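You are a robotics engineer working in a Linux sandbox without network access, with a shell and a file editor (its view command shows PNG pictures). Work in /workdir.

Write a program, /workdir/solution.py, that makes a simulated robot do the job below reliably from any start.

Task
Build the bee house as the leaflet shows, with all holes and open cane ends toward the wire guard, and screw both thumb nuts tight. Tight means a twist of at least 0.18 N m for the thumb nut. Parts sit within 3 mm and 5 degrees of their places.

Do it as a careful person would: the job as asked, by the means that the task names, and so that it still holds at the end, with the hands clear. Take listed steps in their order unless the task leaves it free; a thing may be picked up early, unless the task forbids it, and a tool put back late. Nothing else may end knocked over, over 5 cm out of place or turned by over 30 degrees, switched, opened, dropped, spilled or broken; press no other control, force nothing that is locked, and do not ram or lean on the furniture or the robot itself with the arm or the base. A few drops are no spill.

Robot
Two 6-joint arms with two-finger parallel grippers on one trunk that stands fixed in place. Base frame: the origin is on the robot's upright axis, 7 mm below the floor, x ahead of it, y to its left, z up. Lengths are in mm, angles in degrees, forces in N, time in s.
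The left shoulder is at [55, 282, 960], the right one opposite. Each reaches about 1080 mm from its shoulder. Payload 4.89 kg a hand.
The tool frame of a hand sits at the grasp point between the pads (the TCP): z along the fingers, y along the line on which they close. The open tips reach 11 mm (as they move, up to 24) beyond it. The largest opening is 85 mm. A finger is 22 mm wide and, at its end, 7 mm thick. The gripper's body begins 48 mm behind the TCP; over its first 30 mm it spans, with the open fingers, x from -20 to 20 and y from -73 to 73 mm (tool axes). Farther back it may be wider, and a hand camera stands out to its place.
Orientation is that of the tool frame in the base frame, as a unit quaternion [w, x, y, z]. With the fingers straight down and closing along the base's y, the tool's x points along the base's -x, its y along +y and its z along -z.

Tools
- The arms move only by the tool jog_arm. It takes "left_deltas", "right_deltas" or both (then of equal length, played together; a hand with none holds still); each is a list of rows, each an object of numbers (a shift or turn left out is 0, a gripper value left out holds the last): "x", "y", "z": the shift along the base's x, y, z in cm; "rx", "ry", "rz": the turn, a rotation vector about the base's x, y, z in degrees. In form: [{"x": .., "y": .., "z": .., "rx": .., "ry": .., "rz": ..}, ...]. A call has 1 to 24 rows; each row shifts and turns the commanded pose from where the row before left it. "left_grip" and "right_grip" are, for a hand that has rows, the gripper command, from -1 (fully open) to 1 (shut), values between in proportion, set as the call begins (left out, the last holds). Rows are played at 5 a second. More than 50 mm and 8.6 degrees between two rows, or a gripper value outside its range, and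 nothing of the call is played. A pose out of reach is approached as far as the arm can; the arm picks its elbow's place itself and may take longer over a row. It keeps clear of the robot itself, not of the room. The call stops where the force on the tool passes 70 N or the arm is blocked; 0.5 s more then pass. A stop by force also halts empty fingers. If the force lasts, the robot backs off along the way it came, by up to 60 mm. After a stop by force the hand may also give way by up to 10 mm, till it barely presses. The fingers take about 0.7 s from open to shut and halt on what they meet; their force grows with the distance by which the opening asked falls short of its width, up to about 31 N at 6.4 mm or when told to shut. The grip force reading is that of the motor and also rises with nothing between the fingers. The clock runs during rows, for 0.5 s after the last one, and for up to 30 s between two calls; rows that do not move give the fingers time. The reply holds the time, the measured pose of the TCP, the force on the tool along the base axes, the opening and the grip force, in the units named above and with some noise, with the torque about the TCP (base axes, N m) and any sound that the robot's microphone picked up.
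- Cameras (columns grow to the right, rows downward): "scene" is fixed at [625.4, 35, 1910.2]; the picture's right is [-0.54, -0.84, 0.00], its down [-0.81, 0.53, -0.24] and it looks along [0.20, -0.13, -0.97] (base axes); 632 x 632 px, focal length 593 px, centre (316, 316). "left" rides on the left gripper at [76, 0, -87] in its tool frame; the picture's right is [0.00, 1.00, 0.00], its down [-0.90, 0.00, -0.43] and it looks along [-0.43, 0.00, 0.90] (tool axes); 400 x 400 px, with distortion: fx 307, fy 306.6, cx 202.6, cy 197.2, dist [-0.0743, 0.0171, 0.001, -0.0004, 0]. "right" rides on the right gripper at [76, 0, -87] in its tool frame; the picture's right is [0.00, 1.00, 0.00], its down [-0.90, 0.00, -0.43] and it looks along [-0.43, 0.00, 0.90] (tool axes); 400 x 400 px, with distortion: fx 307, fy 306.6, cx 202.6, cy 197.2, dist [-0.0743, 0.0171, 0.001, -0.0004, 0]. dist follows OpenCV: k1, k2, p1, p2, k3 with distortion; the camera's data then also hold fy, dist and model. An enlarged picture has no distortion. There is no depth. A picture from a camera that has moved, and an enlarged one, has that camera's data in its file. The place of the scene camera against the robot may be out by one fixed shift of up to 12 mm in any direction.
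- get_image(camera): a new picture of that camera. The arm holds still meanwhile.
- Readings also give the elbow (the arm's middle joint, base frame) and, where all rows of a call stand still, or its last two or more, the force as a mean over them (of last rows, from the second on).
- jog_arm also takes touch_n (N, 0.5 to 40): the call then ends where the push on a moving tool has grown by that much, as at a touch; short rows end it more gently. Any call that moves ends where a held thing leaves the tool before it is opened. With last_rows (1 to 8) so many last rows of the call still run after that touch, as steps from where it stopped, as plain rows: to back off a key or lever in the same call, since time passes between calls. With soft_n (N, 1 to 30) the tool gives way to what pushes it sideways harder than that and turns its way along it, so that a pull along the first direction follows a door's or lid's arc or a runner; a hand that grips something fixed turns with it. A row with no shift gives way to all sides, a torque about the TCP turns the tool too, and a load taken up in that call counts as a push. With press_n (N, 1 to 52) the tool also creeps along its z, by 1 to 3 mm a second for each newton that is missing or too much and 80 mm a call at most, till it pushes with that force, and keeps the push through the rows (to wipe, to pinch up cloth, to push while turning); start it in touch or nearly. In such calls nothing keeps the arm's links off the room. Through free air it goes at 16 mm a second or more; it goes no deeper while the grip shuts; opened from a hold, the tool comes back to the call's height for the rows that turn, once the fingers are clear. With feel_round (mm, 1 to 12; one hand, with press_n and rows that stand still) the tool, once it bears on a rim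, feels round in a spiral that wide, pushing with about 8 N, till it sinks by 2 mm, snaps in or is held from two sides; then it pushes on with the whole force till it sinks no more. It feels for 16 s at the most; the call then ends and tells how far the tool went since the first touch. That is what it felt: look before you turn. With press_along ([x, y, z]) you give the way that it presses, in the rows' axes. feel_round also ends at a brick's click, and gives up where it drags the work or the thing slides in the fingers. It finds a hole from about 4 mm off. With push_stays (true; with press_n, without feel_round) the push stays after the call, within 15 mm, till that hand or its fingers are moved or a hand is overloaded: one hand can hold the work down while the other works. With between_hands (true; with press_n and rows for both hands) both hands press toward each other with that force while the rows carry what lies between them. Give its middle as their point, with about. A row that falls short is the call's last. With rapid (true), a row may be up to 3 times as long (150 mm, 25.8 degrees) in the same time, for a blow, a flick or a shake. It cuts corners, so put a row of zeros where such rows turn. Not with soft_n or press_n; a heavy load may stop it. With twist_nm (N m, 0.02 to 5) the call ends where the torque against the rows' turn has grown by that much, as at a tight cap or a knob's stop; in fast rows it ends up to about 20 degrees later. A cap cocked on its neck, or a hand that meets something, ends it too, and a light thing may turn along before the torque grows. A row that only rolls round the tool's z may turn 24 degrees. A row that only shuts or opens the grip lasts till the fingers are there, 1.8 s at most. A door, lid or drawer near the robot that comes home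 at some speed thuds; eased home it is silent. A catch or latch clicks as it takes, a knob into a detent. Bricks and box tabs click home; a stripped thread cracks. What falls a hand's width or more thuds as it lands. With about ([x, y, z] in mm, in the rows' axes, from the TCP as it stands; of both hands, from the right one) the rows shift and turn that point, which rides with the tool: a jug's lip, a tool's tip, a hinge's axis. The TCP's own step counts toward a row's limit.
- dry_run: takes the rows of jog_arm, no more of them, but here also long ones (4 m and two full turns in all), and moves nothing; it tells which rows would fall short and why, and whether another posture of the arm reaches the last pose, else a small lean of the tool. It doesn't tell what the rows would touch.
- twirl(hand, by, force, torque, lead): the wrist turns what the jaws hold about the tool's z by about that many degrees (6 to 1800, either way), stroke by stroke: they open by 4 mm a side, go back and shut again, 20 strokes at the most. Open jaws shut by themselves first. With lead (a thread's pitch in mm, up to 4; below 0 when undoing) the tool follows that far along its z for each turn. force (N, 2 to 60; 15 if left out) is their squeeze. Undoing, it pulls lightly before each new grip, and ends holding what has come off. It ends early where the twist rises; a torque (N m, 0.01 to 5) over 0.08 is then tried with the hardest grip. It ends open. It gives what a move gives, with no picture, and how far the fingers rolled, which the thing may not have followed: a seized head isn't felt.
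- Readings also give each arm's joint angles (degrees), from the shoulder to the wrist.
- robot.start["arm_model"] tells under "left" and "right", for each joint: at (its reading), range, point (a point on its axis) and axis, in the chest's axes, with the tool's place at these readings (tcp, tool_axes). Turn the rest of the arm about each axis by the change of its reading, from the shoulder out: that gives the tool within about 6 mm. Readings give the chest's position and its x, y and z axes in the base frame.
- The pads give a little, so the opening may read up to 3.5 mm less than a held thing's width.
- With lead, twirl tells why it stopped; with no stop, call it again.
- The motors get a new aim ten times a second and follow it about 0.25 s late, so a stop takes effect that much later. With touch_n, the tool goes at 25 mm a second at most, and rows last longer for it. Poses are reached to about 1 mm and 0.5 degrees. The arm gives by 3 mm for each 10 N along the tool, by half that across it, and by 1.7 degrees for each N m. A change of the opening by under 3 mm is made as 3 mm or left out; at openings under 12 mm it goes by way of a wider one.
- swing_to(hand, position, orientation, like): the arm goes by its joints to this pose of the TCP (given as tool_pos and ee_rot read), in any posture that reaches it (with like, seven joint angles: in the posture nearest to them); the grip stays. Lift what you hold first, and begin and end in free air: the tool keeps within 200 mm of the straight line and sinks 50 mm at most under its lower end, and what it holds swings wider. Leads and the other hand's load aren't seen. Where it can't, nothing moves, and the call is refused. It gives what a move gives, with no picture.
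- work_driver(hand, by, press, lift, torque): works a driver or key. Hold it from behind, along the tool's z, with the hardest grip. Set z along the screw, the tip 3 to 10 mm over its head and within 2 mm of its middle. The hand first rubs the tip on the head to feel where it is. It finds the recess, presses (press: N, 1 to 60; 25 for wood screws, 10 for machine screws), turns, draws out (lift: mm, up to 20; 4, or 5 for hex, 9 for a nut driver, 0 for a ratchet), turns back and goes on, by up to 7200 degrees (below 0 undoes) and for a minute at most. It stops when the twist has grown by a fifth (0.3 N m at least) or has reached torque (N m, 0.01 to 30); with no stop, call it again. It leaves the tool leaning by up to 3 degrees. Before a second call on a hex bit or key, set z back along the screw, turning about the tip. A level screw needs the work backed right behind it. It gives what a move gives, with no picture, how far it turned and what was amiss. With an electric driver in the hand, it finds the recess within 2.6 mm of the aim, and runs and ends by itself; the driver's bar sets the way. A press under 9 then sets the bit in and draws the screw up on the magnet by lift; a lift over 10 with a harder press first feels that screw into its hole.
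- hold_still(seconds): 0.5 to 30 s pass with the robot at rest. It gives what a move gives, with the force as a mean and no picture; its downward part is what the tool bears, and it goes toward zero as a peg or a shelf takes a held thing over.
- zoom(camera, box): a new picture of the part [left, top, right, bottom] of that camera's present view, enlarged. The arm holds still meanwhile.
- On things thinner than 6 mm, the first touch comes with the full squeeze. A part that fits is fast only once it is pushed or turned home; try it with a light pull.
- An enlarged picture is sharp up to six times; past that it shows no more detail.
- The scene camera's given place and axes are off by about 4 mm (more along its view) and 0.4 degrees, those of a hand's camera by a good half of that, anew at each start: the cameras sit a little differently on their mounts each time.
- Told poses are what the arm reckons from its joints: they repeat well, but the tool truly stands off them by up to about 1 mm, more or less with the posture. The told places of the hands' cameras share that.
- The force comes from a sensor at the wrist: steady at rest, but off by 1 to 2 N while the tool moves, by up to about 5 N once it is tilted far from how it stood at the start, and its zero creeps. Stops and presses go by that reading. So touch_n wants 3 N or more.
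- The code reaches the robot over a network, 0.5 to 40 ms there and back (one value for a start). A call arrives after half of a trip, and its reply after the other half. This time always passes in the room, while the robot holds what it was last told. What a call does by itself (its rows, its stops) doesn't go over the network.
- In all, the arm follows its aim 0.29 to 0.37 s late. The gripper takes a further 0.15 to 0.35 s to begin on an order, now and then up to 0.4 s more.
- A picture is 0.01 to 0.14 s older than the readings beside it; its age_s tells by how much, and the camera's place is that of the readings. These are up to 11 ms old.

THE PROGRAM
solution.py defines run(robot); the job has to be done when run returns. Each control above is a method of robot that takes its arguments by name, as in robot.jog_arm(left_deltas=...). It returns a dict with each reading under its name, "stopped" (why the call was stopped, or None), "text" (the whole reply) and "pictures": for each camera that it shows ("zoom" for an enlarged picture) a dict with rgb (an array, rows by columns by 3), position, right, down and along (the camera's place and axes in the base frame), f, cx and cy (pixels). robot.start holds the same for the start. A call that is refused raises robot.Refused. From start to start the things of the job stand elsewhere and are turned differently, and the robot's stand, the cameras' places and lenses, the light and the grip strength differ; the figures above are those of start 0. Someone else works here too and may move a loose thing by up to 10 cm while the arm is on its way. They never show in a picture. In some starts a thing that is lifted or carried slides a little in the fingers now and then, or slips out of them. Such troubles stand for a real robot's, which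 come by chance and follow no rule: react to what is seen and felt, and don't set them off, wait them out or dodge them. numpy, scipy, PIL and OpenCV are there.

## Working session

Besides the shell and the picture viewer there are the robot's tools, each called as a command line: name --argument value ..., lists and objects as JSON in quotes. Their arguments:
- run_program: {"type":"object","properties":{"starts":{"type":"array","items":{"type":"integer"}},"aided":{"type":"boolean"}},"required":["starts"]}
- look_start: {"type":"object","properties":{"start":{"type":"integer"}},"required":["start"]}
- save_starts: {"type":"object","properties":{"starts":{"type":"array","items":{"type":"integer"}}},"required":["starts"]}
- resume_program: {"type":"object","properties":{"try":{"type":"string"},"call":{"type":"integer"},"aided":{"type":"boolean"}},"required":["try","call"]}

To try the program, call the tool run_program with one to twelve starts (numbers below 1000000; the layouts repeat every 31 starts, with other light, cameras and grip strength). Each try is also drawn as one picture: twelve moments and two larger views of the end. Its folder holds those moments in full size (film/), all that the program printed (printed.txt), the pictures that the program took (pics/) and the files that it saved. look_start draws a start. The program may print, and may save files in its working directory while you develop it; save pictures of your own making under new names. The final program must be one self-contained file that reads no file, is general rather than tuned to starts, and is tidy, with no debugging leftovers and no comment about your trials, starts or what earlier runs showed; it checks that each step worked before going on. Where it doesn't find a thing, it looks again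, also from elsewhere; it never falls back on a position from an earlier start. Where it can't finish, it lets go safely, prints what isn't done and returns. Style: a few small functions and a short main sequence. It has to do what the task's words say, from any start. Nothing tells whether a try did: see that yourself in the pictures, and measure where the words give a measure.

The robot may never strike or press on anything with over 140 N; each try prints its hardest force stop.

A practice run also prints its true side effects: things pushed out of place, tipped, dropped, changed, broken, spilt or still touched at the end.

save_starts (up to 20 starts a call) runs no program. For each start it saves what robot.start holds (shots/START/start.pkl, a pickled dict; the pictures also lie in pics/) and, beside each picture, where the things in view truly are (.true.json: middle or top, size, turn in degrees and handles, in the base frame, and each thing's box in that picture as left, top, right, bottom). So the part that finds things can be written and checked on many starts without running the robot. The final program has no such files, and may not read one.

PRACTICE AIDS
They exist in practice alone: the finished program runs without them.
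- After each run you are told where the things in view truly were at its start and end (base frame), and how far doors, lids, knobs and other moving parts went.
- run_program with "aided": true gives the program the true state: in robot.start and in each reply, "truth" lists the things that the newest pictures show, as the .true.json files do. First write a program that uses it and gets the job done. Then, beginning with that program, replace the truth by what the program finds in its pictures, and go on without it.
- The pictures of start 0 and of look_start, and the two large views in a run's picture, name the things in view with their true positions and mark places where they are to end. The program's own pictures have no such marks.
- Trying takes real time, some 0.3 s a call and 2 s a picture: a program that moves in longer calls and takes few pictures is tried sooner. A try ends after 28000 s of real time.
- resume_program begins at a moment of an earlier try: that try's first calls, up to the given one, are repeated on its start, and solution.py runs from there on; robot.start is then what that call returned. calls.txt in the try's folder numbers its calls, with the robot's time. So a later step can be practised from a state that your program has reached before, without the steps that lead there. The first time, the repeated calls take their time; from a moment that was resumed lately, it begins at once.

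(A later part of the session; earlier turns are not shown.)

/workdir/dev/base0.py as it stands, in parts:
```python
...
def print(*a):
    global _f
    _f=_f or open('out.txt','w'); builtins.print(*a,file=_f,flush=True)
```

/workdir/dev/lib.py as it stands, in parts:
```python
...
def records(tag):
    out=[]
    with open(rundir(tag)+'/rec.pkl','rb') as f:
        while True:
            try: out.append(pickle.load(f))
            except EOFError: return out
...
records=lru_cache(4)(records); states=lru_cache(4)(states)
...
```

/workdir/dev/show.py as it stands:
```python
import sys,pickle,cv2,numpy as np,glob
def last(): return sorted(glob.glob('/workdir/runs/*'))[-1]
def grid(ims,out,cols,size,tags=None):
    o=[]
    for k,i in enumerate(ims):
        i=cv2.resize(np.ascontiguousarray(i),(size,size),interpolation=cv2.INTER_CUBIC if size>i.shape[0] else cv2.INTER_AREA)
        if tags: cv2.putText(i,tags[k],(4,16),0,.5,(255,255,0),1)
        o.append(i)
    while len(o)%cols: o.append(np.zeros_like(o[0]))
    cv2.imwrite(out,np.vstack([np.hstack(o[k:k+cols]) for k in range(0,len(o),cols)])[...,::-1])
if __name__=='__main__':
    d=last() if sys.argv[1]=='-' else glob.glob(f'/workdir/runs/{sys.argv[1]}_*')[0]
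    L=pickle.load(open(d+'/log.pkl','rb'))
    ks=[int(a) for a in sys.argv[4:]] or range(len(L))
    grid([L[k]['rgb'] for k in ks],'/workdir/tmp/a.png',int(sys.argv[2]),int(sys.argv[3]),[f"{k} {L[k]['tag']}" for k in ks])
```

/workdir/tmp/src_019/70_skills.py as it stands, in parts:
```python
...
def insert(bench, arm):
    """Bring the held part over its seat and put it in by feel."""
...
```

```bash
cd /workdir && cat src/70_skills.py src/80_main.py
```

```text
# -------------------------------------------------------------------------------------- skills

AT_REST = np.array([3, 3, 0.5, 0.1, 0.1, 2])
THREAD = 6.6  # how far over its seat a nut meets the thread
TIGHT = 0.27  # N m, with room to spare over the 0.18 asked for
NUDGES = [(0, 0, 0), (0, 0, 0), (0, 1.1, 0), (0, -1.1, 0), (0, 0, 0.7), (0, 0, -0.7), (1.2, 0, 0), (-1.2, 0, 0),
          (0, 2.1, 0), (0, -2.1, 0)]  # x, y and turn by which a seat is felt for, one after the other


def recheck(views, part, firm, loose, poses, shifts):
    """Fit a part firmly where it should be, or loosely elsewhere if that is clearly better.  Returns the merit."""
    merit, T = refined(views, [part], part.T, firm, CLOSE)
    other = best_guess(views, [part], guesses(views, [part], poses, shifts, 2.5), loose, FINE) if merit < 0.85 else 0
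    note('recheck', part.name, round(merit, 2), round(other, 2), step_between(np.eye(4), inv(T) @ part.T))
    if other < merit + 0.12:
        part.T = T
    return max(merit, other)


def confirm(views, things):
    """Correct the pose of things at rest by the views."""
    before = things[0].T
    merit, _ = refined(views, things, before, AT_REST)
    note('confirm', things[0].name, round(merit, 2), step_between(before, things[0].T))
    if merit < FOUND:
        put(things, before)
        raise Trouble(f"the {things[0].name} is not where it was")


def reach_for(bench, thing, arm, grasp, T):
    """Look at the thing once more from just above the tool pose, then bring the fingers down beside it."""
    G, obstacles = inv(thing.T) @ T, bench.obstacles(thing)
    opening = next((w for w in grasp.opening + np.array([10, 6, 3]) if thing.kind not in ("floor", "tray")
                    and bench.room(arm, T, w, obstacles, far=1) >= 1), grasp.opening)
    bench.park(arm)
    bench.travel(arm, shift(z=PICK_RISE) @ T, opening)
    confirm([bench.look(arm.camera, corners_of([thing]))], bench.lot(thing))
    arm.settle(shift(z=24) @ thing.T @ G)
    if arm.lower(24) > 2:
        raise Trouble(f"the fingers met something at the {thing.name}")


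def pinch(arm, thing, grasp):
    arm.grip(0)
    note('gripped', arm.width, arm.force, arm.torque)
    if not -4 < arm.width - grasp.width < 2:
        raise Trouble(f"the fingers missed the {thing.name}")


def pick(bench, part, arm, grasp, T):
    part.T = T @ inv(grasp.G)
    reach_for(bench, part, arm, grasp, T)
    pinch(arm, part, grasp)
    error = step_between(np.eye(4), inv(part.T @ grasp.G) @ arm.T) * [1, 0, 1, 0, 1, 0]  # the jaws have centred the part
    arm.held, arm.grasp, part.holder = part, grasp.G @ moved(np.eye(4), error), None
    arm.rise(PICK_RISE)


def set_down(bench, arm, spot):
    bench.travel(arm, arm.drawn_in(shift(z=PICK_RISE) @ spot @ arm.grasp))
    arm.settle(shift(z=30) @ spot @ arm.grasp)
    arm.lower(33, 4)
    arm.let_go(arm.width + 14, PICK_RISE)


def slide(bench, thing, arm, step):
    """Slide a thing over the table with the fingers that are at it, and see where it ends."""
    path = line(thing.T, moved(thing.T, step), 6)
    arm.move([T @ inv(thing.T) @ arm.T for T in path])
    put(bench.lot(thing), path[-1])
    arm.let_go(0, PICK_RISE)
    locate(bench, thing)


def place_floor(bench, floor):
    """Choose the house's front, and slide the floor if some seat is out of reach otherwise."""
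    step, pose, arm, grasp, T = floor_way(bench)
    floor.T = moved(pose, -step)
    if arm:
        reach_for(bench, floor, arm, grasp, T)
        pinch(arm, floor, grasp)
        slide(bench, floor, arm, step)


def bring_near(bench, part):
    """Move a part that no hand can take straight to its seat."""
    ways = holds(bench, part, grasps_of(part))
    if relay := relay_way(bench, part, ways):
        arm, grasp, spot = relay
        pick(bench, part, arm, grasp, ways[arm, grasp][1])
        set_down(bench, arm, spot)
    elif part.kind == "roof":
        step, arm, hook, T = hook_way(bench, part)
        reach_for(bench, part, arm, hook, T)
        slide(bench, part, arm, step)
    else:
        raise Trouble(f"the {part.name} is out of reach")


def fetch(bench, part):
    """Pick up the part in a hold with which it can be seated.  Returns the arm."""
    for _ in range(3):
        if way := direct_way(bench, part):
            like, arm, grasp, T = way
            like.T, part.T = part.T, like.T
            if part.kind == "roof":  # once in the hand, it hides the house
                bench.park(arm)
                bench.travel(arm, shift(z=entry_height(part) + HOVER) @ seat_of(bench, part) @ grasp.G, 85)
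                confirm([bench.look(arm.camera, corners_of(bench.house))], bench.house)
            pick(bench, part, arm, grasp, T)
            return arm
        bring_near(bench, part)
    raise Trouble(f"the {part.name} stays out of reach")


def side_view(bench, arm):
    """The other hand's view of a held panel, which the holding hand sees only edge on."""
    panel, other = arm.held, next(other for other in bench.arms if other is not arm)
    view = bench.view_from_hand([panel, *bench.house], [other], lambda sight: 9 * min(0.75, abs(sight @ panel.T[:3, 1])), 15)
    bench.park()
    view.camera = copy(view.camera)
    fit(product([view], bench.house), [([view.camera], None, np.repeat([2, 0.1], 3))], COARSE)
    return view


def measure_in_hand(bench, arm):
    """See how the part sits in the fingers and where the house stands under it."""
    part, across = arm.held, abs(arm.grasp[:3, 1])
    views = [bench.look(arm.camera, corners_of(things)) for things in ([part], bench.house)]
    firm, loose = (np.r_[0.15 + slides * (1 - across), 0.3 + swings * across] for slides, swings in ((0.4, 0), (3, 4)))
    poses = [arm.T @ shift(z=15) @ turn(y=swing) @ shift(z=-15) @ inv(arm.grasp) for swing in range(-40, 41, 2)]
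    shifts = grid(range(-8, 9), [0], range(-26, 9)) @ np.array([unit(np.cross(arm.T[:3, 1], UP)), 0 * UP, UP])
    merit = recheck([side_view(bench, arm)] if part.kind == "panel" else views[:1], part, firm, loose, poses, shifts)
    arm.grasp = inv(part.T) @ arm.T
    if merit < FOUND:
        raise Trouble(f"the {part.name} does not sit right in the fingers")
    if part.kind != "roof":
        confirm(views, bench.house)


def seat_of(bench, part):
    """Where the part belongs; a filler goes by its tray, which has some play on the rods."""
    trays = [tray for tray in bench.parts[:bench.parts.index(part)] if tray.kind == "tray"]
    return (trays[-1].T @ inv(trays[-1].seat) if part.kind in ("block", "cane") else bench.floor.T) @ part.seat


def lower_in(bench, arm, seat):
    """Lower the held part straight onto its seat.  Returns whether it got there."""
    entry, rest = entry_height(arm.held) + 4, THREAD * (arm.held.kind == "nut")
    arm.settle(shift(z=entry) @ seat @ arm.grasp)
    return arm.lower(entry - rest + 2, 7) < 4


def tip_in(bench, arm, seat):
    """Dip one corner of the held panel into its slot and slide it to the end; let go, the rest follows."""
    def pose(side, height):
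        return seat @ shift(side * (PANEL_END - 7), 0, height) @ turn(y=5 * side) @ shift(-side * PANEL_END) @ arm.grasp

    def ease(side):
        room = bench.room(arm, pose(side, 7), arm.width, bench.obstacles(*bench.house))
        return min(room, arm.spare_reach(pose(side, entry))) - side * arm.grasp[0, 3] / 50

    entry = entry_height(arm.held) + 6
    side = max(SIDES, key=ease)
    arm.move(line(arm.aim, pose(side, entry), 20))
    if arm.lower(entry - 18, 7) > 2:
        return False
    arm.settle(pose(side, 18))
    unloaded = arm.torque
    arm.lower(11, 7)
    note('dipped', side, arm.torque - unloaded)
    if norm(arm.torque - unloaded) > 0.13:
        return False
    arm.jog(line(arm.aim, shift(*10.5 * side * seat[:3, 0]) @ arm.aim, 2))
    note('slid', arm.torque - unloaded, arm.force)
    return True


def insert(bench, arm):
    """Bring the held part over its seat and put it in by feel."""
    part = arm.held
    over = shift(z=entry_height(part) + HOVER + 15)
    bench.travel(arm, arm.drawn_in(over @ seat_of(bench, part) @ arm.grasp))
    for x, y, yaw in NUDGES:
        measure_in_hand(bench, arm)
        seat = seat_of(bench, part) @ shift(x, y) @ turn(z=yaw)
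        T = shift(z=PANEL_DROP * (part.kind == "panel")) @ seat @ arm.grasp
        if arm.spare_reach(shift(z=entry_height(part)) @ T) < -5 or bench.room(arm, T, arm.width, bench.obstacles(), far=0.1) < -1.5:
            raise Trouble(f"the {part.name} has shifted too far in the fingers")
        if (tip_in if part.kind == "panel" else lower_in)(bench, arm, seat):
            return
        note('BLOCKED', part.name, x, y, yaw, step_between(seat_of(bench, part), part.T))
        arm.rise((over @ seat @ arm.grasp)[2, 3] - arm.T[2, 3])
    raise Trouble(f"the {part.name} does not go into its place")


def feel_top(bench, arm, panel):
    """Take the height of the panel under the hand by touching it with shut fingers."""
    def tips():
        return corners_of(arm.bodies()[:1])[:, 2].min()

    arm.grip(0)
    arm.lower(tips() - panel.T[2, 3] - PANEL_TOP + 5)
    panel.T = shift(z=tips() - PANEL_TOP - panel.T[2, 3]) @ panel.T
    arm.rise(PICK_RISE)


def look_at_seat(bench, arm, part):
    """See how the part under the hand has come to rest."""
    views = [bench.look(arm.camera, corners_of(things)) for things in ([part], bench.house)]
    if part.kind != "roof":
        refined(views, bench.house + [part], bench.floor.T, AT_REST)
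    if part.kind not in ("block", "cane"):
        refined(views, [part], part.T, AT_REST / 6, CLOSE)
    elif recheck(views[:1], part, AT_REST / 6, AT_REST, [part.T], np.outer(np.arange(-9, 10), part.T[:3, 1])) < FOUND:
        raise Trouble(f"the {part.name} is not seen in its place")


def is_seated(bench, part):
    error = step_between(part.seat, inv(bench.floor.T) @ part.T)
    if part.kind == "nut":
        error = np.r_[error[:2], error[2] - np.clip(error[2], 0, THREAD), 0, 0, 0]
    note('seated?', part.name, error)
    return norm(error[:3]) < 2.5 and norm(error[3:]) < 3.5


def install(bench, part):
    """Put a part in its place, unless it is there already."""
    if not is_seated(bench, part):
        arm = fetch(bench, part)
        insert(bench, arm)
        arm.let_go(max(13, arm.width + 5), max(PICK_RISE, entry_height(part) * (part.kind == "tray")))
        part.T = shift(z=THREAD * (part.kind == "nut")) @ seat_of(bench, part)
        (feel_top if part.kind == "panel" else look_at_seat)(bench, arm, part)
        if not is_seated(bench, part):
            raise Trouble(f"the {part.name} does not sit right")
    part.holder = bench.floor


def tighten(bench, nut):
    """Screw a nut down its rod, stroke by stroke, till it stands against the full twist."""
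    def twist():
        return (arm.torque + np.cross(arm.T[:3, 3] - axis[:3, 3], arm.force) / 1000)[2]

    def arc(start, end, lead=0):
        swings = np.linspace(start, end, 2 + int(abs(end - start) / 6))[1:]
        return [axis @ shift(z=lead * (swing - start) / 360) @ turn(z=swing) @ grasp.G for swing in swings]

    install(bench, nut)
    arm, grasp = turning_way(bench, nut)
    nut.T = shift(*nut.T[:3, 3]) @ turn(z=bearing(bench.floor.T[:3, 0]))
    reach_for(bench, nut, arm, grasp, nut.T @ grasp.G)
    axis, swing, bottom = nut.T, 0, seat_of(bench, nut)[2, 3]
    for _ in range(70):
        arm.move(arc(swing, NUT_STROKE / 2))
        pinch(arm, nut, grasp)
        arm.jog(arc(NUT_STROKE / 2, -NUT_STROKE / 2, lead=1), twist_nm=TIGHT + 0.05)
        loaded, load, swing = twist(), arm.force, bearing((inv(axis) @ arm.T @ inv(grasp.G))[:3, 0])
        arm.grip(grasp.width + 10)
        note('stroke', round(swing), round(loaded - twist(), 2), load - arm.force, axis[:3, 3] - seat_of(bench, nut)[:3, 3])
        nut.T = axis = shift(*0.1 * (load - arm.force)[:2], max((swing - NUT_STROKE / 2) / 360, bottom - axis[2, 3])) @ axis
        if loaded - twist() > TIGHT:
            arm.rise(PICK_RISE)
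            return
    raise Trouble("the thumb nut does not get tight")


# ------------------------------------------------------------------------------------- the job

def empty_hands(bench):
    """Put down what a hand holds, and lift the hands off whatever they are at."""
    for arm in bench.arms:
        if arm.held:
            relay = relay_way(bench, arm.held, {(arm, Grasp(arm.grasp, arm.width)): [0]})
            if not relay:
                raise Trouble(f"there is nowhere to put the {arm.held.name} down")
            set_down(bench, arm, relay[2])
        elif not arm.at_home:
            arm.let_go(0, PICK_RISE)


def recover(bench, thing):
    """Free the hands and find out anew where the house, the thing and its holder are."""
    empty_hands(bench)
    holder, thing.holder = thing.holder, None
    for other in {bench.floor, holder or bench.floor}:
        locate(bench, other)
    if thing in bench.parts:
        find(bench, thing)


def persist(bench, step, thing):
    """Do a step, and start it over where it goes wrong."""
    for attempt in range(8):
        try:
            if attempt:
                recover(bench, thing)
            return step(bench, thing)
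        except Trouble as trouble:
            print(f"At the {thing.name}: {trouble}.")
            note('TROUBLE', thing.name, trouble, thing.middle)
    raise Trouble(f"every attempt at the {thing.name} failed")


def run(robot):
    bench = Bench(robot)
    nuts = bench.of_kind("nut")
    steps = [(place_floor, bench.floor), *product([install], bench.parts), *product([tighten], nuts + nuts[:1])]
    try:
        survey(bench)
        while steps:
            persist(bench, *steps[0])
            steps.pop(0)
        bench.park()
        print("The bee house is built and both thumb nuts are tight.")
    except (Trouble, robot.Refused) as trouble:
        print(f"Stopping, as {trouble}. Not done:", ", ".join(f"{step.__name__} {thing.name}" for step, thing in steps))
        with suppress(Trouble, robot.Refused):
            empty_hands(bench)
            bench.park()
```

```bash
cd /workdir && cat dev/build.sh dev/state.py dev/wrap.py dev/lib.py dev/mkresume.py tmp/ed.py; ls dev tmp runs | head -150; nproc; free -g
```

```text
#!/bin/bash
# build.sh final | dev [probe.py]
cd /workdir
if [ "$1" = final ]; then cat src/*.py | grep -v '^\s*note(' > solution.py; else cat src/*.py dev/state.py $2 dev/wrap.py > solution.py; fi
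python -m py_compile solution.py && wc -l solution.py

def _dump(b):
    ix = lambda t: None if t is None else b.things.index(t)
    return dict(things=[(t.T, ix(t.holder)) for t in b.things], table=b.table, area=b.area and b.area.corners[:, :2],
                cams=[(c.T, c.cast, c.fixing, dict(c.lens, rgb=[0] * len(c.lens['rgb']))) for c in [b.scene] + [a.camera for a in b.arms]],
                arms=[(a.T, a.aim, a.width, ix(a.held), a.grasp) for a in b.arms])
def _restore(b, s):
    th = lambda i: None if i is None else b.things[i]
    for t, (T, h) in zip(b.things, s['things']): t.T, t.holder = T, th(h)
    b.table = s['table']
    if s['area'] is not None: b.area = Shape([prism(s['area'][ConvexHull(s['area']).vertices], 2, -9, 9)])
    for c, v in zip([b.scene] + [a.camera for a in b.arms], s['cams']): c.T, c.cast, c.fixing, c.lens = v
    for a, v in zip(b.arms, s['arms']): a.T, a.aim, a.width, a.held, a.grasp = *v[:3], th(v[3]), v[4]


# ---- development recorder
import pickle, traceback, builtins, time as _time
_out = []
def note(*a):
    if not _out: _out.append(open('out.txt', 'w'))
    np.set_printoptions(suppress=True, precision=2, linewidth=200)
    builtins.print('[%d %.0fs]' % (len(_Rec.log), _Rec.now), *a, file=_out[0], flush=True)
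class _Rec:
    log, now = [], 0
    def __init__(s, robot):
        s._r, s.start, s.Refused = robot, robot.start, robot.Refused
        s._f = open('rec.pkl', 'wb'); s._put('start', {}, robot.start); _Rec.log = []
    def _put(s, n, k, r):
        r = dict(r); r['pictures'] = {c: dict(p, rgb=cv2.imencode('.png', p['rgb'])[1]) for c, p in (r.get('pictures') or {}).items()}
        pickle.dump((n, k, r), s._f); s._f.flush(); _Rec.log.append(n); _Rec.now = r.get('time', _Rec.now)
    def __getattr__(s, n):
        def call(**k):
            r = getattr(s._r, n)(**k); s._put(n, k, r); return r
        return call
_look, _states = Bench.look, []
def _looked(b, *a, **k):
    v = _look(b, *a, **k)
    if not _states: _states.append(open('states.pkl', 'wb'))
    pickle.dump((len(_Rec.log), _dump(b)), _states[0]); _states[0].flush()
    return v
Bench.look = _looked
_run = run
def run(robot):
    t, c = _time.time(), _time.process_time(); _out.clear(); _states.clear()
    try: _run(_Rec(robot))
    except Exception: note(traceback.format_exc()); print(traceback.format_exc()[-250:])
    print('real %.0f s, cpu %.0f s, calls %d' % (_time.time() - t, _time.process_time() - c, len(_Rec.log)))
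import sys,glob,pickle,time; sys.path.insert(0,'/workdir/dev')
exec(compile(''.join(open(f).read() for f in sorted(glob.glob('/workdir/src/*.py'))),'/workdir/tmp/all.py','exec'))
open('/workdir/tmp/all.py','w').write(''.join(open(f).read() for f in sorted(glob.glob('/workdir/src/*.py'))))
from tr import truth; from mont import load
from show import grid as tiles, last
np.set_printoptions(suppress=True,precision=2,linewidth=200)
def overlay(view,things,size=800):
    k=size/view.size[0]; im=cv2.resize(view.image,(size,size),interpolation=cv2.INTER_CUBIC).clip(0,255).astype('u1')
    for t in things:
        if t.T is None: continue
        s=Sight(view,t)
        if len(s.edges)<3: continue
        s.match(.8)
        for q,h in zip(view.pixels(placed(t.T,s.edges[:,:3]))[0],s.hits()): cv2.circle(im,tuple((((q+.5)*k-.5)*16).astype(int)),20,(0,255,255) if h else (255,0,255),-1,cv2.LINE_AA,4)
    return im
def note(*a): print(*a)
def rundir(tag):
    if tag=='-': return last()
    return sorted(glob.glob(f'/workdir/runs/{tag}'.replace(':','_start')) or glob.glob(f'/workdir/runs/{tag}_*') or glob.glob(f'/workdir/runs/*_{tag}'))[-1]
def records(tag):
    out=[]
    with open(rundir(tag)+'/rec.pkl','rb') as f:
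        while True:
            try: out.append(pickle.load(f))
            except EOFError: return out
def decoded(r): return dict(r,pictures={c:dict(p,rgb=cv2.imdecode(p['rgb'],1)) for c,p in r['pictures'].items()})
class End(BaseException): pass
class Replay:
    class Refused(Exception): pass
    def __init__(s,tag,stop=None):
        s.L=records(tag); s.start=decoded(s.L[0][2]); s.i=0; s.stop=stop or len(s.L)-1
    def __getattr__(s,n):
        def call(**k):
            if s.i>=s.stop: raise End
            s.i+=1
            if s.L[s.i][0]!=n: print('diverged at',s.i,n,s.L[s.i][0]); raise End
            return decoded(s.L[s.i][2])
        return call
def all_views(tag,only=None):
    r=Replay(tag); b=Bench(r); out=[]; TR=[]
    for i,(n,k,rep) in enumerate(r.L):
        for x in rep.get('truth') or []:
            if not any(y['name']==x['name'] and y['centre']==x['centre'] for y in TR): TR.append(x)
        if 'left_tool_pos' in rep:
            for a in b.arms: a.read(rep)
        if n=='zoom' and (only is None or i in only):
            cam={'scene':b.scene,'left':b.arms[0].camera,'right':b.arms[1].camera}[k['camera']]
            v=View(decoded(rep)['pictures']['zoom'],cam,b.things+[x for a in b.arms for x in a.bodies()]); v.i=i
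            if cam.arm: v.tool,v.w=cam.arm.T,cam.arm.width
            out.append(v)
    return b,out,TR
def vec(T): return np.r_[T[:3,3],turn_of(T)]
def layout(s):
    class R: start=load(s)
    b=Bench(R); TR=truth(s); used=[]
    for t in b.things: t.T=None
    for t in b.things:
        for x in TR:
            if t.name.split()[-1] in x['name'] and abs(x['size'][2]-(t.shape.high-t.shape.low)[2])<1.6 and x not in used:
                used.append(x); t.T=shift(*x['centre'])@turn(z=x['yaw'])@shift(*-t.shape.middle); break
    C=pickle.load(open(f'/workdir/tmp/coarse{s}.pkl','rb')); D=dict(C)
    off=np.median([t.T[:3,3]-D[t.name][:3,3] for t in b.of_kind('tray','floor') if D[t.name] is not None and t.T is not None],0); b.table=740+off[2]
    for t in b.things:
        for i,(n,T) in enumerate(C):
            if n==t.name and T is not None and t.T is None: t.T=shift(*off)@T; C[i]=(n,None); break
    b.leaflet.T=b.leaflet.T@turn(z=90)
    cs=[c for c in b.of_kind('cane') if c.T is not None]
    if len(cs)==9: b.rack.T=shift(*np.mean([c.T[:2,3] for c in cs],0),b.table)@turn(z=bearing(cs[0].T[:3,0]))
    g,p=b.of_kind('panel')
    if p.T is not None:
        k=np.sign((b.stand.T[:3,3]-p.T[:3,3])@p.T[:3,1]) if b.stand.T is not None else -1
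        g.T=p.T@shift(y=44*k); b.stand.T=p.T@shift(0,22*k,-6)
    for c in cs: c.holder=b.rack
    g.holder=p.holder=b.stand
    for a in b.arms: a.T=a.aim=a.home
    keep=b.things; b.things=[t for t in keep if t.T is not None]; b.mark_area(); b.things=keep
    for t in b.things: t.T=np.eye(4) if t.T is None else t.T
    return b
exec(open('/workdir/dev/state.py').read())
def states(tag):
    out={}
    with open(rundir(tag)+'/states.pkl','rb') as f:
        while True:
            try: i,s=pickle.load(f); out[i]=s
            except EOFError: return out
records=lru_cache(4)(records); states=lru_cache(4)(states)
@lru_cache(4)
def bench_of(tag): return Bench(Replay(tag))
def moment(tag,*calls):
    b=bench_of(tag); _restore(b,states(tag)[calls[-1]]); L=records(tag); vs=[]
    for i in calls:
        cam={'scene':b.scene,'left':b.arms[0].camera,'right':b.arms[1].camera}[L[i][1]['camera']]
        vs.append(View(decoded(L[i][2])['pictures']['zoom'],cam,b.things+[x for a in b.arms for x in a.bodies()]))
    return b,cam.arm,vs
def restate(tag):
    ns={}; src=open(rundir(tag)+'/solution.py').read().split('# ---- development recorder')[0]; exec(src,ns); ns['note']=lambda *a:None
    r=Replay(tag); look=ns['Bench'].look; f=open(rundir(tag)+'/states.pkl','wb')
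    def looked(b,*a,**k):
        v=look(b,*a,**k); pickle.dump((r.i,_dump(b)),f); f.flush(); return v
    ns['Bench'].look=looked
    try: ns['run'](r)
    except (End,Exception) as e: print('ended',r.i,repr(e))
# mkresume.py TAG CALL body.py -> builds solution.py that restores the last state before CALL and runs body's probe(bench)
from lib import *
import base64,os
tag,call=sys.argv[1],int(sys.argv[2]); S=states(tag); k=max(i for i in S if i<=call); L=records(tag)
st=decoded(L[0][2]); st={a:b for a,b in st.items() if a not in('truth','text')}; st['pictures']={c:dict(p,rgb=[0]*len(p['rgb'])) for c,p in st['pictures'].items()}
blob=base64.b64encode(pickle.dumps((S[k],st))).decode()
open('/workdir/tmp/probe.py','w').write(f'''
import base64, pickle
_S,_start=pickle.loads(base64.b64decode("{blob}"))
def resumed(robot):
    now=robot.start; robot.start=_start; b=Bench(robot); _restore(b,_S)
    for a in b.arms:
        if a.held and (now[a.name+'_grip_width']<3 or now[a.name+'_grasp_force']<3): a.held=None
        a.read(now); a.aim=a.T
    return b
'''+open(sys.argv[3]).read()+'\ndef run(robot): probe(resumed(robot))\n')
os.system('/workdir/dev/build.sh dev tmp/probe.py'); print('state',k)
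def edit(p,*pairs):
    p='/workdir/src/'+p; s=open(p).read()
    for a,b in zip(pairs[::2],pairs[1::2]):
        if '...' in a and a.count('\n')==0 and a.startswith(('def ','    def ')):
            i=s.index(a.split('...')[0]); ind=len(a)-len(a.lstrip())
            import re
            m=re.search(r'\n\n+(?= {0,%d}\S)'%ind,s[i:]); j=i+m.start() if m else len(s.rstrip('\n'))
            s=s[:i]+b.strip('\n')+s[j:] if b else s[:i].rstrip('\n')+s[j:]
        else:
            assert s.count(a)==1,(p,s.count(a),a); s=s.replace(a,b)
    open(p,'w').write(s)
dev:
base0.py
build.sh
coarse.py
dims.py
ev.py
lib.py
mkresume.py
mont.py
pics.py
show.py
state.py
tile.py
tr.py
wrap.py

runs:
002_start1
004_start0
005_start0
006_start0
007_start0
008_start0
009_start0
010_start0
010_start2
011_start31
011_start32
011_start33
011_start34
011_start35
011_start36
011_start37
011_start38
011_start39
011_start40
011_start41
011_start42
012_start0
012_start6
013_start0
013_start6
014_start0
014_start11
014_start7
015_start62
015_start63
015_start64
015_start65
015_start67
015_start68
015_start69
015_start73
015_start74
015_start75
015_start76
015_start78
019_start62
019_start64
019_start65
019_start66
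019_start70
019_start71
019_start72
019_start73
019_start74
019_start75
019_start77
019_start79
020_start64
021_start64
022_start64

tmp:
a.png
all.py
b.png
body.py
c.py
cal.py
cal31.pkl
cal32.pkl
cal33.pkl
cal34.pkl
cal35.pkl
cal36.pkl
cal37.pkl
cal38.pkl
cal39.pkl
cal40.pkl
cal41.pkl
cal42.pkl
co0.png
co1.png
co10.png
co11.png
co12.png
co13.png
co14.png
co15.png
co16.png
co17.png
co18.png
co19.png
co2.png
co20.png
co21.png
co22.png
co23.png
co24.png
co25.png
co26.png
co27.png
co28.png
co29.png
co3.png
co30.png
co31.png
co4.png
co5.png
co6.png
co7.png
co8.png
co9.png
coarse0.pkl
coarse0.png
coarse1.pkl
coarse1.png
coarse10.pkl
coarse10.png
coarse11.pkl
coarse11.png
coarse12.pkl
coarse12.png
coarse13.pkl
coarse13.png
coarse14.pkl
coarse14.png
coarse15.pkl
coarse15.png
coarse16.pkl
coarse16.png
coarse17.pkl
coarse17.png
coarse18.pkl
coarse18.png
coarse19.pkl
coarse19.png
coarse2.pkl
coarse2.png
2
               total        used        free      shared  buff/cache   available
Mem:               3           0           3           0           0           3
Swap:              0           0           0
```

View /workdir/start0/pics/000_scene.png

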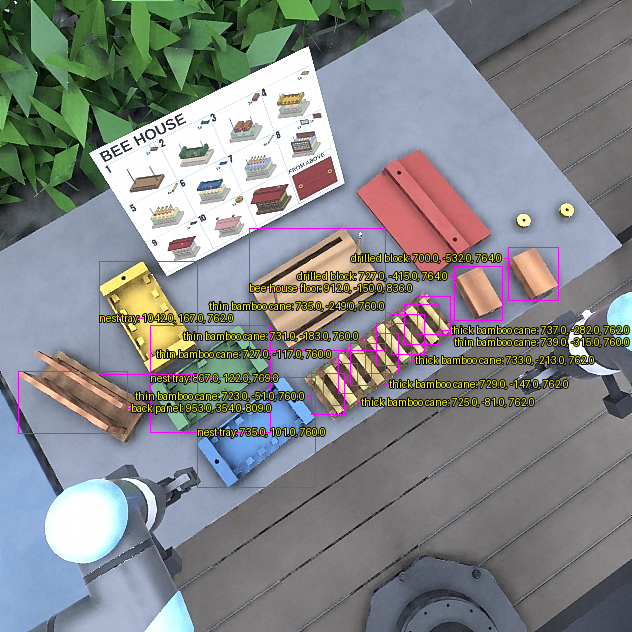

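```bash
cd /workdir && for d in runs/019_*; do echo "== $d"; cat $d/printed.txt | cut -c1-170 | head -14; done
```

```text
== runs/019_start62
At the green tray: the green tray is not where it was.
At the thumb nut: the thumb nut does not get tight.
At the thumb nut: the thumb nut does not get tight.
At the thumb nut: the thumb nut does not get tight.
At the thumb nut: the thumb nut does not get tight.
At the thumb nut: the thumb nut does not get tight.
At the thumb nut: the thumb nut does not get tight.
At the thumb nut: the thumb nut does not get tight.
At the thumb nut: the thumb nut does not get tight.
Stopping, as every attempt at the thumb nut failed. Not done: tighten thumb nut, tighten thumb nut, tighten thumb nut
real 11274 s, cpu 152 s, calls 2860
== runs/019_start64
At the wire guard: something slipped out of the left hand.
At the wire guard: the wire guard is out of reach.
At the wire guard: the wire guard can't be found.
At the wire guard: the wire guard is out of reach.
At the wire guard: the wire guard can't be found.
At the wire guard: the wire guard is out of reach.
At the wire guard: the wire guard is out of reach.
At the wire guard: the wire guard is out of reach.
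Stopping, as every attempt at the wire guard failed. Not done: install wire guard, install back panel, install roof, install thumb nut, install thumb nut, tighten thumb n
real 1468 s, cpu 248 s, calls 445
== runs/019_start65
At the thin cane: the thin cane does not sit right.
At the thumb nut: the thumb nut does not get tight.
At the thumb nut: the thumb nut does not get tight.
At the thumb nut: the thumb nut does not get tight.
At the thumb nut: the thumb nut does not get tight.
At the thumb nut: the thumb nut does not get tight.
At the thumb nut: the thumb nut does not get tight.
At the thumb nut: the thumb nut does not get tight.
At the thumb nut: the thumb nut does not get tight.
Stopping, as every attempt at the thumb nut failed. Not done: tighten thumb nut, tighten thumb nut
real 12353 s, cpu 170 s, calls 3042
== runs/019_start66
At the thumb nut: the thumb nut does not get tight.
At the thumb nut: the thumb nut does not get tight.
At the thumb nut: the thumb nut does not get tight.
At the thumb nut: the thumb nut does not get tight.
At the thumb nut: the thumb nut does not get tight.
At the thumb nut: the thumb nut does not get tight.
At the thumb nut: the thumb nut does not get tight.
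At the thumb nut: the thumb nut does not get tight.
Stopping, as every attempt at the thumb nut failed. Not done: tighten thumb nut, tighten thumb nut, tighten thumb nut
real 11229 s, cpu 144 s, calls 2855
== runs/019_start70
At the thumb nut: something slipped out of the right hand.
At the thumb nut: the right arm stopped short (None).
At the thumb nut: the right arm stopped short (None).
At the thumb nut: the right arm stopped short (None).
At the thumb nut: the right arm stopped short (None).
At the thumb nut: the right arm stopped short (None).
At the thumb nut: the right arm stopped short (None).
At the thumb nut: the right arm stopped short (None).
Stopping, as every attempt at the thumb nut failed. Not done: install thumb nut, tighten thumb nut, tighten thumb nut, tighten thumb nut
real 1553 s, cpu 123 s, calls 536
== runs/019_start71
The bee house is built and both thumb nuts are tight.
real 3497 s, cpu 107 s, calls 803
== runs/019_start72
At the drilled block: something slipped out of the right hand.
At the drilled block: something slipped out of the right hand.
At the back panel: the back panel does not sit right.
At the back panel: the back panel is out of reach.
At the back panel: the back panel is not where it was.
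At the back panel: the fingers missed the back panel.
At the back panel: the back panel is not where it was.
At the back panel: the back panel is not where it was.
At the back panel: the back panel is not where it was.
At the back panel: the back panel is not where it was.
Stopping, as every attempt at the back panel failed. Not done: install back panel, install roof, install thumb nut, install thumb nut, tighten thumb nut, tighten thumb nu
real 1982 s, cpu 284 s, calls 645
== runs/019_start73
At the blue tray: the floor is not where it was.
At the thumb nut: the thumb nut does not get tight.
At the thumb nut: the thumb nut does not get tight.
At the thumb nut: the thumb nut does not get tight.
At the thumb nut: the thumb nut does not get tight.
At the thumb nut: the thumb nut does not get tight.
At the thumb nut: the thumb nut does not get tight.
At the thumb nut: the thumb nut does not get tight.
At the thumb nut: the thumb nut does not get tight.
Stopping, as every attempt at the thumb nut failed. Not done: tighten thumb nut, tighten thumb nut, tighten thumb nut
real 11030 s, cpu 162 s, calls 2856
== runs/019_start74
At the blue tray: the blue tray is not where it was.
At the thumb nut: something slipped out of the right hand.
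At the thumb nut: the thumb nut is out of reach.
At the thumb nut: the thumb nut is out of reach.
At the thumb nut: the thumb nut is out of reach.
At the thumb nut: the thumb nut is out of reach.
At the thumb nut: the thumb nut is out of reach.
At the thumb nut: the thumb nut is out of reach.
At the thumb nut: the thumb nut is out of reach.
Stopping, as every attempt at the thumb nut failed. Not done: install thumb nut, tighten thumb nut, tighten thumb nut, tighten thumb nut
real 1569 s, cpu 166 s, calls 534
== runs/019_start75
At the thick cane: something slipped out of the right hand.
At the thin cane: something slipped out of the right hand.
At the back panel: something slipped out of the right hand.
At the back panel: the back panel can't be found.
At the back panel: the back panel is not where it was.
At the back panel: the back panel is not where it was.
At the back panel: the back panel can't be found.
At the back panel: the back panel is not where it was.
At the back panel: the back panel is not where it was.
At the back panel: the back panel can't be found.
Stopping, as every attempt at the back panel failed. Not done: install back panel, install roof, install thumb nut, install thumb nut, tighten thumb nut, tighten thumb nu
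real 2565 s, cpu 607 s, calls 737
== runs/019_start77
At the yellow tray: there is no clear way for the right arm.
At the yellow tray: there is no clear way for the right arm.
At the back panel: something slipped out of the left hand.
At the back panel: something slipped out of the left hand.
At the back panel: the back panel is not where it was.
At the back panel: the back panel is not where it was.
At the back panel: the back panel is not where it was.
At the back panel: the back panel does not sit right in the fingers.
At the thumb nut: the thumb nut does not get tight.
At the thumb nut: the thumb nut does not get tight.
At the thumb nut: the thumb nut does not get tight.
At the thumb nut: the thumb nut does not get tight.
At the thumb nut: the thumb nut does not get tight.
At the thumb nut: the thumb nut is out of reach.
== runs/019_start79
At the yellow tray: the yellow tray is not where it was.
At the thin cane: the thin cane does not sit right.
At the thin cane: the thin cane is out of reach.
At the thin cane: the thin cane is out of reach.
At the thin cane: the thin cane is out of reach.
At the thin cane: the thin cane is out of reach.
At the thin cane: the thin cane is out of reach.
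At the thin cane: the thin cane is out of reach.
At the thin cane: the thin cane is out of reach.
Stopping, as every attempt at the thin cane failed. Not done: install thin cane, install thin cane, install thin cane, install wire guard, install back panel, install roo
real 1277 s, cpu 185 s, calls 408
```

```bash
cd /workdir && cat dev/coarse.py; cat tmp/study2.py; grep -n stroke runs/019_start71/out.txt | tail -45 | cut -c1-150
```

```text
from lib import *
import lib
for s in eval(sys.argv[1]):
    class R: start=load(s)
    t0=time.time(); b=Bench(R); fill_holders(b); T=truth(s); res=[]
    v=View(R.start['pictures']['scene'],b.scene,b.things+[x for a in b.arms for x in a.bodies()])
    for t in [b.leaflet,*b.of_kind("roof", "tray", "floor"), b.rack, b.stand, *b.of_kind("block", "nut")]:
        m=search_table(v,b.lot(t),740.); tr=[x for x in T if t.name.split()[-1] in x['name']]
        d=min([norm(np.subtract(x['centre'],t.middle)[:2]) for x in tr],default=None)
        res.append('%s%2d%s'%(t.name[0],m*100,' ' if d is None or d<30 else '!'))
        if m<FOUND: put(b.lot(t),NOWHERE)
    print('%6d'%s,' '.join(res),'%.0fs'%(time.time()-t0),flush=True)
    cv2.imwrite(f'/workdir/tmp/co{s}.png',overlay(v,b.things,632)[...,::-1])
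import sys; sys.path.insert(0,'dev')
import lib
from lib import *
lib.note=lambda *a:None
for s in eval(sys.argv[1]):
    b=layout(s); t0=time.time(); out=[]
    try: step,F,arm,g,T=floor_way(b)
    except Trouble as e: print(s,e); continue
    b.floor.T=F; t2=time.time()-t0
    for p in b.parts:
        tag=''
        for _ in range(3):
            w=direct_way(b,p)
            if w or p.T[2,3]<1: break
            r=relay_way(b,p,holds(b,p,grasps_of(p)))
            if r: p.T,p.holder=r[2],None; tag+=r[0].name[0]+'>'
            elif p.kind=='roof':
                try: st,a,g,T=hook_way(b,p); p.T=moved(p.T,st); tag+='h%d@%d>'%(norm(st),round(np.degrees(np.arccos(-g.G[2,2].clip(-1,1)))))
                except Trouble: break
        if w:
            like,arm,g,T=w; like.T,like.holder=p.T,p.holder
            out.append(tag+arm.name[0].upper()+'%d'%round(np.degrees(np.arccos(-g.G[2,2].clip(-1,1)))))
        else: out.append(tag+('XXX' if p.T[2,3]>1 else '?'))
        p.T,p.holder=b.floor.T@p.seat,b.floor
    print('%2d'%s,'%3d %3d %3d |'%tuple(step[[0,1,5]]),' '.join(out),'%.0f %.0fs'%(t2,time.time()-t0),flush=True)
364:[606 1398s] stroke -35 0.29 [-0.4  0.1  0.1] [-1.16 -1.37  0.39]
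371:[620 1432s] stroke -36 0.05 [0.  2.7 0.6] [-0.03 -0.    6.54]
373:[624 1441s] stroke -36 0.02 [0.4 1.3 0.3] [-0.03  0.27  6.34]
375:[628 1450s] stroke -36 0.03 [0.4 0.6 0.2] [0.01 0.4  6.14]
377:[632 1460s] stroke -36 0.04 [3.1 1.6 0. ] [0.05 0.46 5.94]
379:[636 1469s] stroke -36 0.03 [0.4 0.6 0.7] [0.36 0.62 5.74]
381:[640 1479s] stroke -36 0.04 [ 0.   0.3 -0.1] [0.4  0.68 5.54]
383:[644 1488s] stroke -36 0.03 [0.3 0.1 0. ] [0.4  0.71 5.34]
385:[648 1497s] stroke -36 0.02 [ 0.6 -1.6  0.3] [0.43 0.72 5.14]
387:[652 1506s] stroke -36 0.03 [-0.1  0.4  0. ] [0.49 0.56 4.94]
389:[656 1516s] stroke -36 0.03 [0.2 0.2 0.1] [0.48 0.6  4.74]
391:[660 1525s] stroke -36 0.04 [0.5 0.8 0.4] [0.5  0.62 4.54]
393:[664 1535s] stroke -36 0.04 [ 0.2 -3.   0.1] [0.55 0.7  4.35]
395:[668 1544s] stroke -36 0.02 [0.1 0.2 0.1] [0.57 0.4  4.15]
397:[672 1553s] stroke -36 0.03 [0.9 0.5 0. ] [0.58 0.42 3.95]
399:[676 1562s] stroke -36 0.03 [0.4 0.3 0.1] [0.67 0.47 3.75]
401:[680 1572s] stroke -36 0.06 [-0.1 -1.8  0.2] [0.71 0.5  3.55]
403:[684 1581s] stroke -36 0.05 [0.4 0.5 0.7] [0.7  0.32 3.35]
405:[688 1590s] stroke -36 0.03 [0.1 0.1 0.4] [0.74 0.37 3.15]
407:[692 1599s] stroke -36 0.02 [0.3 0.8 0.4] [0.75 0.38 2.95]
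409:[696 1608s] stroke -36 0.03 [ 1.3 -2.4  0.1] [0.78 0.46 2.75]
411:[700 1617s] stroke -36 0.02 [ 0.1  0.  -0.1] [0.91 0.22 2.55]
413:[704 1626s] stroke -36 0.01 [0.6 0.7 0.1] [0.92 0.22 2.35]
415:[708 1636s] stroke -36 0.02 [0.5 0.5 0.2] [0.98 0.29 2.15]
417:[712 1645s] stroke -36 0.03 [ 1.  -2.2 -0.1] [1.03 0.34 1.95]
419:[716 1654s] stroke -36 0.03 [0.7 0.2 0.4] [1.13 0.12 1.75]
421:[720 1664s] stroke -36 0.06 [ 1.2 -2.6  0.6] [1.2  0.14 1.55]
423:[724 1673s] stroke -36 0.04 [0.6 0.2 0. ] [ 1.32 -0.12  1.35]
425:[728 1683s] stroke -36 0.03 [0.9 0.2 0.5] [ 1.38 -0.1   1.15]
427:[732 1692s] stroke -36 0.05 [ 1.5 -2.9  0.2] [ 1.47 -0.08  0.95]
429:[736 1701s] stroke -36 0.13 [0.5 0.  0.4] [ 1.62 -0.37  0.75]
431:[740 1709s] stroke 5 -0.08 [0.4 0.3 0. ] [ 1.67 -0.37  0.55]
433:[744 1718s] stroke -35 0.23 [-0.3 -3.1 -0.2] [ 1.71 -0.34  0.47]
435:[748 1728s] stroke -35 0.21 [-1.2 -0.8 -0.1] [ 1.68 -0.65  0.27]
437:[752 1738s] stroke -35 0.24 [-1.1 -1.2  0. ] [ 1.56 -0.73  0.07]
439:[756 1748s] stroke -35 0.21 [-0.3 -0.5  0.1] [ 1.45 -0.85  0.  ]
441:[760 1758s] stroke -35 0.25 [0.  0.3 0. ] [ 1.42 -0.9   0.  ]
443:[764 1769s] stroke -35 0.25 [-0.2 -0.3  0. ] [ 1.42 -0.87  0.  ]
445:[768 1779s] stroke -35 -0.02 [-0.1 -0.6  0.3] [ 1.4 -0.9  0. ]
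447:[772 1789s] stroke -35 0.29 [-0.1 -0.8 -0.2] [ 1.39 -0.96  0.  ]
454:[784 1820s] stroke -4 -0.01 [ 0.  -0.4 -0.3] [ 0.04 -2.43  0.41]
456:[788 1828s] stroke -6 -0.02 [-0.6 -0.2  0.3] [ 0.04 -2.47  0.3 ]
458:[792 1836s] stroke -35 0.26 [ 1.9 -2.3 -0.4] [-0.02 -2.49  0.18]
460:[796 1847s] stroke -35 0.26 [-0.7  0.4  0. ] [ 0.17 -2.72  0.  ]
462:[800 1857s] stroke -35 0.29 [-0.7  0.1  0.1] [ 0.1  -2.68  0.  ]
```

```bash
cd /workdir && cat > tmp/t1.py <<'E'
import sys; sys.path.insert(0,"/workdir/dev")
from lib import *
L=records('019:71')
for i in range(732,750):
    n,k,r=L[i]
    arm=[a for a in('left','right') if a+'_deltas' in k]
    a=arm[0] if arm else 'right'
    print(i,n,{x:y for x,y in k.items() if 'deltas' not in x},len(k.get(a+'_deltas',[])),r.get('stopped'),r.get(a+'_ft_torque'),r.get(a+'_ft_force'),r.get(a+'_grip_width'),r.get(a+'_grasp_force'))
print(L[739][2]['text'])
E
python tmp/t1.py; for s in 62 65 66 73 77; do echo == $s; grep stroke runs/019_start$s/out.txt | awk '{printf "%s/%s ", $4,$5}' | cut -c1-700; echo; done
```

```text
732 jog_arm {'right_grip': 0.11294117647058821} 1 None [0.08, -0.05, 0.05] [-0.3, -0.8, -0.2] 37.9 0.0
733 jog_arm {} 13 None [-0.08, 0.15, 0.07] [0.8, 0.0, 0.5] 37.9 0.1
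734 jog_arm {'right_grip': 1.0} 1 None [0.02, 0.23, 0.12] [-0.2, 1.7, 0.7] 27.6 22.6
735 jog_arm {'twist_nm': 0.32} 13 None [0.03, -0.02, 0.17] [0.2, -0.6, 0.0] 27.6 22.8
736 jog_arm {'right_grip': 0.11294117647058821} 1 None [0.04, -0.06, 0.04] [-0.3, -0.6, -0.4] 37.9 0.1
737 jog_arm {} 13 None [-0.07, 0.11, 0.07] [0.5, -0.2, 0.6] 37.9 0.1
738 jog_arm {'right_grip': 1.0} 1 None [0.01, 0.17, 0.05] [-0.2, 0.4, 1.0] 27.6 23.1
739 jog_arm {'twist_nm': 0.32} 13 stopped in row 7 (right hand): the torque grew by the amount asked; the commanded pose is now the measured one [0.07, 0.06, 0.0] [0.8, -0.6, -0.1] 27.1 22.7
740 jog_arm {'right_grip': 0.11294117647058821} 1 None [0.08, 0.06, 0.08] [0.4, -0.9, -0.1] 37.6 0.2
741 jog_arm {} 7 None [-0.05, 0.17, 0.08] [0.9, -0.3, 0.5] 37.6 0.0
742 jog_arm {'right_grip': 1.0} 1 None [-0.11, 0.17, 0.11] [0.8, 0.2, 0.7] 27.1 22.9
743 jog_arm {'twist_nm': 0.32} 13 None [-0.01, 0.03, 0.24] [-0.2, -3.8, 0.0] 28.1 22.9
744 jog_arm {'right_grip': 0.11294117647058821} 1 None [0.08, 0.02, 0.03] [0.1, -0.7, 0.2] 37.9 0.1
745 jog_arm {} 13 None [-0.02, 0.13, 0.08] [0.8, -0.4, 0.1] 37.9 0.0
746 jog_arm {'right_grip': 1.0} 1 None [-0.02, 0.14, 0.06] [0.8, -0.5, 0.0] 27.1 22.2
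747 jog_arm {'twist_nm': 0.32} 13 None [0.0, -0.01, 0.25] [-1.5, -1.7, 0.1] 27.6 22.6
748 jog_arm {'right_grip': 0.11294117647058821} 1 None [0.1, -0.02, 0.05] [-0.3, -0.9, 0.2] 37.9 0.1
749 jog_arm {} 13 None [-0.07, 0.11, 0.05] [0.5, -0.1, 0.6] 37.9 0.0
time: 1708.1
left_tool_pos: [369.9, 450.2, 869.9]
left_ee_rot: [0.001, -0.007, 1.0, 0.003]
left_ft_force: [0.7, 0.1, 0.9]
left_ft_torque: [-0.01, 0.13, -0.01]
left_grip_width: 37.6
left_grasp_force: 0.1
left_joint angles: [-30.9, -15.6, 0.0, 146.7, 131.3, 90.2, -30.1]
left_elbow: [-35.1, 355.0, 1368.9]
right_tool_pos: [917.8, -94.2, 933.8]
right_ee_rot: [0.205, -0.142, 0.968, 0.028]
right_ft_force: [0.8, -0.6, -0.1]
right_ft_torque: [0.07, 0.06, 0.0]
right_grip_width: 27.1
right_grasp_force: 22.7
right_joint angles: [11.9, 52.9, 0.0, 52.2, 129.0, 88.3, -4.4]
right_elbow: [389.9, -343.0, 1217.2]
right joints allow a turn about the tool's z of: [180.0, -170.0]
chest position: [0.1, -0.0, 960.0]
chest axes: [[1.0, 0.0001, 0.0], [-0.0001, 1.0, 0.0], [0.0, 0.0, 1.0]]
stopped in row 7 (right hand): the torque grew by the amount asked; the commanded pose is now the measured one
== 62
-36/0.02 -36/0.04 -36/0.03 -36/0.04 -36/0.01 -36/0.04 -36/0.02 -36/0.05 -36/0.02 -36/0.03 -36/0.01 -36/0.02 -36/0.02 -36/0.03 -36/0.03 -36/0.01 -36/0.04 -36/0.04 -36/0.02 -36/0.03 -36/0.0 -36/0.05 -36/0.04 -36/0.03 -36/0.03 -36/-0.01 -36/0.03 -36/0.03 -36/0.04 -36/0.02 -11/-0.28 32/-0.25 10/-0.31 36/-0.29 35/-0.38 34/-0.35 33/-0.33 33/-0.35 32/-0.32 33/-0.3 32/-0.29 32/-0.28 32/-0.29 32/-0.33 32/-0.3 33/-0.35 32/-0.3 32/-0.32 32/-0.31 33/-0.34 33/-0.34 31/-0.24 32/-0.29 32/-0.36 32/-0.28 32/-0.28 32/-0.29 32/-0.31 33/-0.33 32/-0.32 32/-0.35 31/-0.27 32/-0.29 32/-0.31 32/-0.33 32/-0.28 32/-0.33 32/-0.32 33/-0.37 32/-0.34 32/-0.3 32/-0.27 32/-0.28 32/-0.34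 32/-0.29 32/-0.32 31/-0.25 32/-0.28 3

== 65
-36/0.13 -36/0.09 -36/0.05 -36/0.04 -36/0.01 -36/0.04 -36/0.05 -36/0.04 -36/0.03 -36/0.05 -36/0.03 -36/0.04 -36/0.02 -36/0.02 -36/0.01 -36/0.02 -36/0.03 -36/0.02 -36/0.05 -36/0.04 -36/0.0 -36/0.02 -36/0.04 -36/0.04 -36/0.03 -36/0.03 -36/0.04 -36/0.07 -36/0.11 -36/0.14 7/-0.01 34/-0.04 6/-0.09 34/-0.05 -35/0.26 -35/0.22 33/-0.12 -35/0.26 30/-0.02 29/0.01 29/-0.01 30/-0.01 30/0.01 -35/0.25 27/-0.04 27/0.02 26/-0.02 27/-0.0 26/-0.0 27/-0.0 27/-0.0 -35/-0.06 -35/0.33 -36/0.03 -36/0.04 -36/0.03 -36/0.04 -36/0.01 -36/0.02 -36/-0.01 -36/0.02 -36/0.03 -36/0.03 -36/0.03 -36/0.03 -36/0.02 -36/0.03 -36/0.02 -36/0.03 -36/0.02 -36/0.03 -36/0.02 -36/0.04 -36/0.03 -36/0.02 -36/0.03 -36/0.05 -36/0.02 -36/0.

== 66
-36/-0.0 -36/-0.0 -36/0.01 -36/0.03 -36/0.03 -36/0.04 -36/0.03 -36/0.06 -36/0.06 -36/0.04 -36/0.02 -36/0.02 -36/0.02 -36/0.04 -36/0.02 -36/0.03 -36/0.01 -36/0.02 -36/0.02 -36/0.04 -36/0.04 -36/0.01 -36/0.02 -36/0.06 -36/0.02 -36/0.02 -36/0.02 -36/0.03 -36/0.02 -36/0.16 1/-0.26 24/-0.36 25/-0.36 23/-0.33 23/-0.33 23/-0.34 23/-0.35 23/-0.36 24/-0.37 24/-0.36 24/-0.37 24/-0.35 24/-0.34 24/-0.38 24/-0.38 24/-0.32 24/-0.34 24/-0.33 24/-0.31 24/-0.38 23/-0.33 23/-0.35 23/-0.32 23/-0.34 23/-0.41 23/-0.35 23/-0.35 23/-0.33 23/-0.36 22/-0.34 23/-0.37 23/-0.37 21/-0.35 22/-0.37 34/-0.35 26/-0.36 25/-0.38 26/-0.35 26/-0.37 25/-0.37 25/-0.36 25/-0.34 25/-0.36 25/-0.34 24/-0.32 24/-0.32 24/-0.33 25/-0.36

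== 73
-36/0.01 -36/0.02 -36/0.01 -36/0.04 -36/-0.01 -36/0.01 -36/-0.0 -36/0.02 -36/0.02 -36/0.02 -36/0.01 -36/0.02 -36/0.03 -36/0.01 -36/0.02 -36/0.02 -36/0.03 -36/0.03 -36/0.01 -36/0.01 -36/-0.0 -36/0.01 -36/0.02 -36/0.01 -36/0.03 -36/0.02 -36/0.01 -36/0.02 -36/0.01 -36/0.15 3/-0.24 27/-0.25 24/-0.23 21/-0.16 21/-0.16 21/-0.19 22/-0.21 21/-0.17 21/-0.18 21/-0.24 20/-0.18 19/-0.09 21/-0.21 19/-0.19 19/-0.12 18/-0.09 19/-0.17 18/-0.13 18/-0.09 19/-0.18 18/-0.1 17/-0.13 18/-0.17 17/-0.22 17/-0.14 17/-0.12 16/-0.11 17/-0.14 16/-0.12 16/-0.12 15/-0.1 15/-0.1 14/-0.1 14/-0.08 14/-0.15 13/-0.06 12/-0.04 13/-0.07 13/-0.12 12/-0.09 13/-0.09 13/-0.11 12/-0.12 12/-0.13 12/-0.1 10/-0.04 11/-0.06 9/-0.04 10/-

== 77
-36/0.0 -36/0.06 -36/0.04 -36/0.03 -36/0.04 -37/0.01 -36/0.01 -36/0.05 -36/0.02 -36/0.05 -36/0.04 -36/0.01 -36/0.03 -36/0.03 -36/0.04 -36/0.02 -36/0.0 -36/0.03 -36/0.04 -36/0.03 -36/0.01 -36/0.05 -37/0.04 -36/0.04 -36/0.05 -36/0.04 -36/0.05 -36/0.04 -36/0.02 -36/0.15 14/-0.23 0/-0.18 28/-0.22 26/-0.05 27/-0.16 26/-0.06 26/-0.07 25/-0.07 25/-0.06 24/-0.11 24/-0.03 24/-0.07 25/-0.19 23/-0.03 24/-0.1 23/-0.04 23/-0.06 23/-0.09 23/-0.13 21/-0.01 22/-0.05 24/-0.24 22/-0.13 21/-0.06 21/0.05 21/-0.03 21/-0.09 22/-0.19 22/-0.17 22/-0.17 22/-0.21 22/-0.21 22/-0.25 -13/-0.02 21/-0.19 19/-0.04 21/-0.26 21/-0.25 21/-0.25 20/-0.12 21/-0.09 22/-0.17 21/-0.11 22/-0.19 22/-0.18 22/-0.18 22/-0.18 20/-0.02 22
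```

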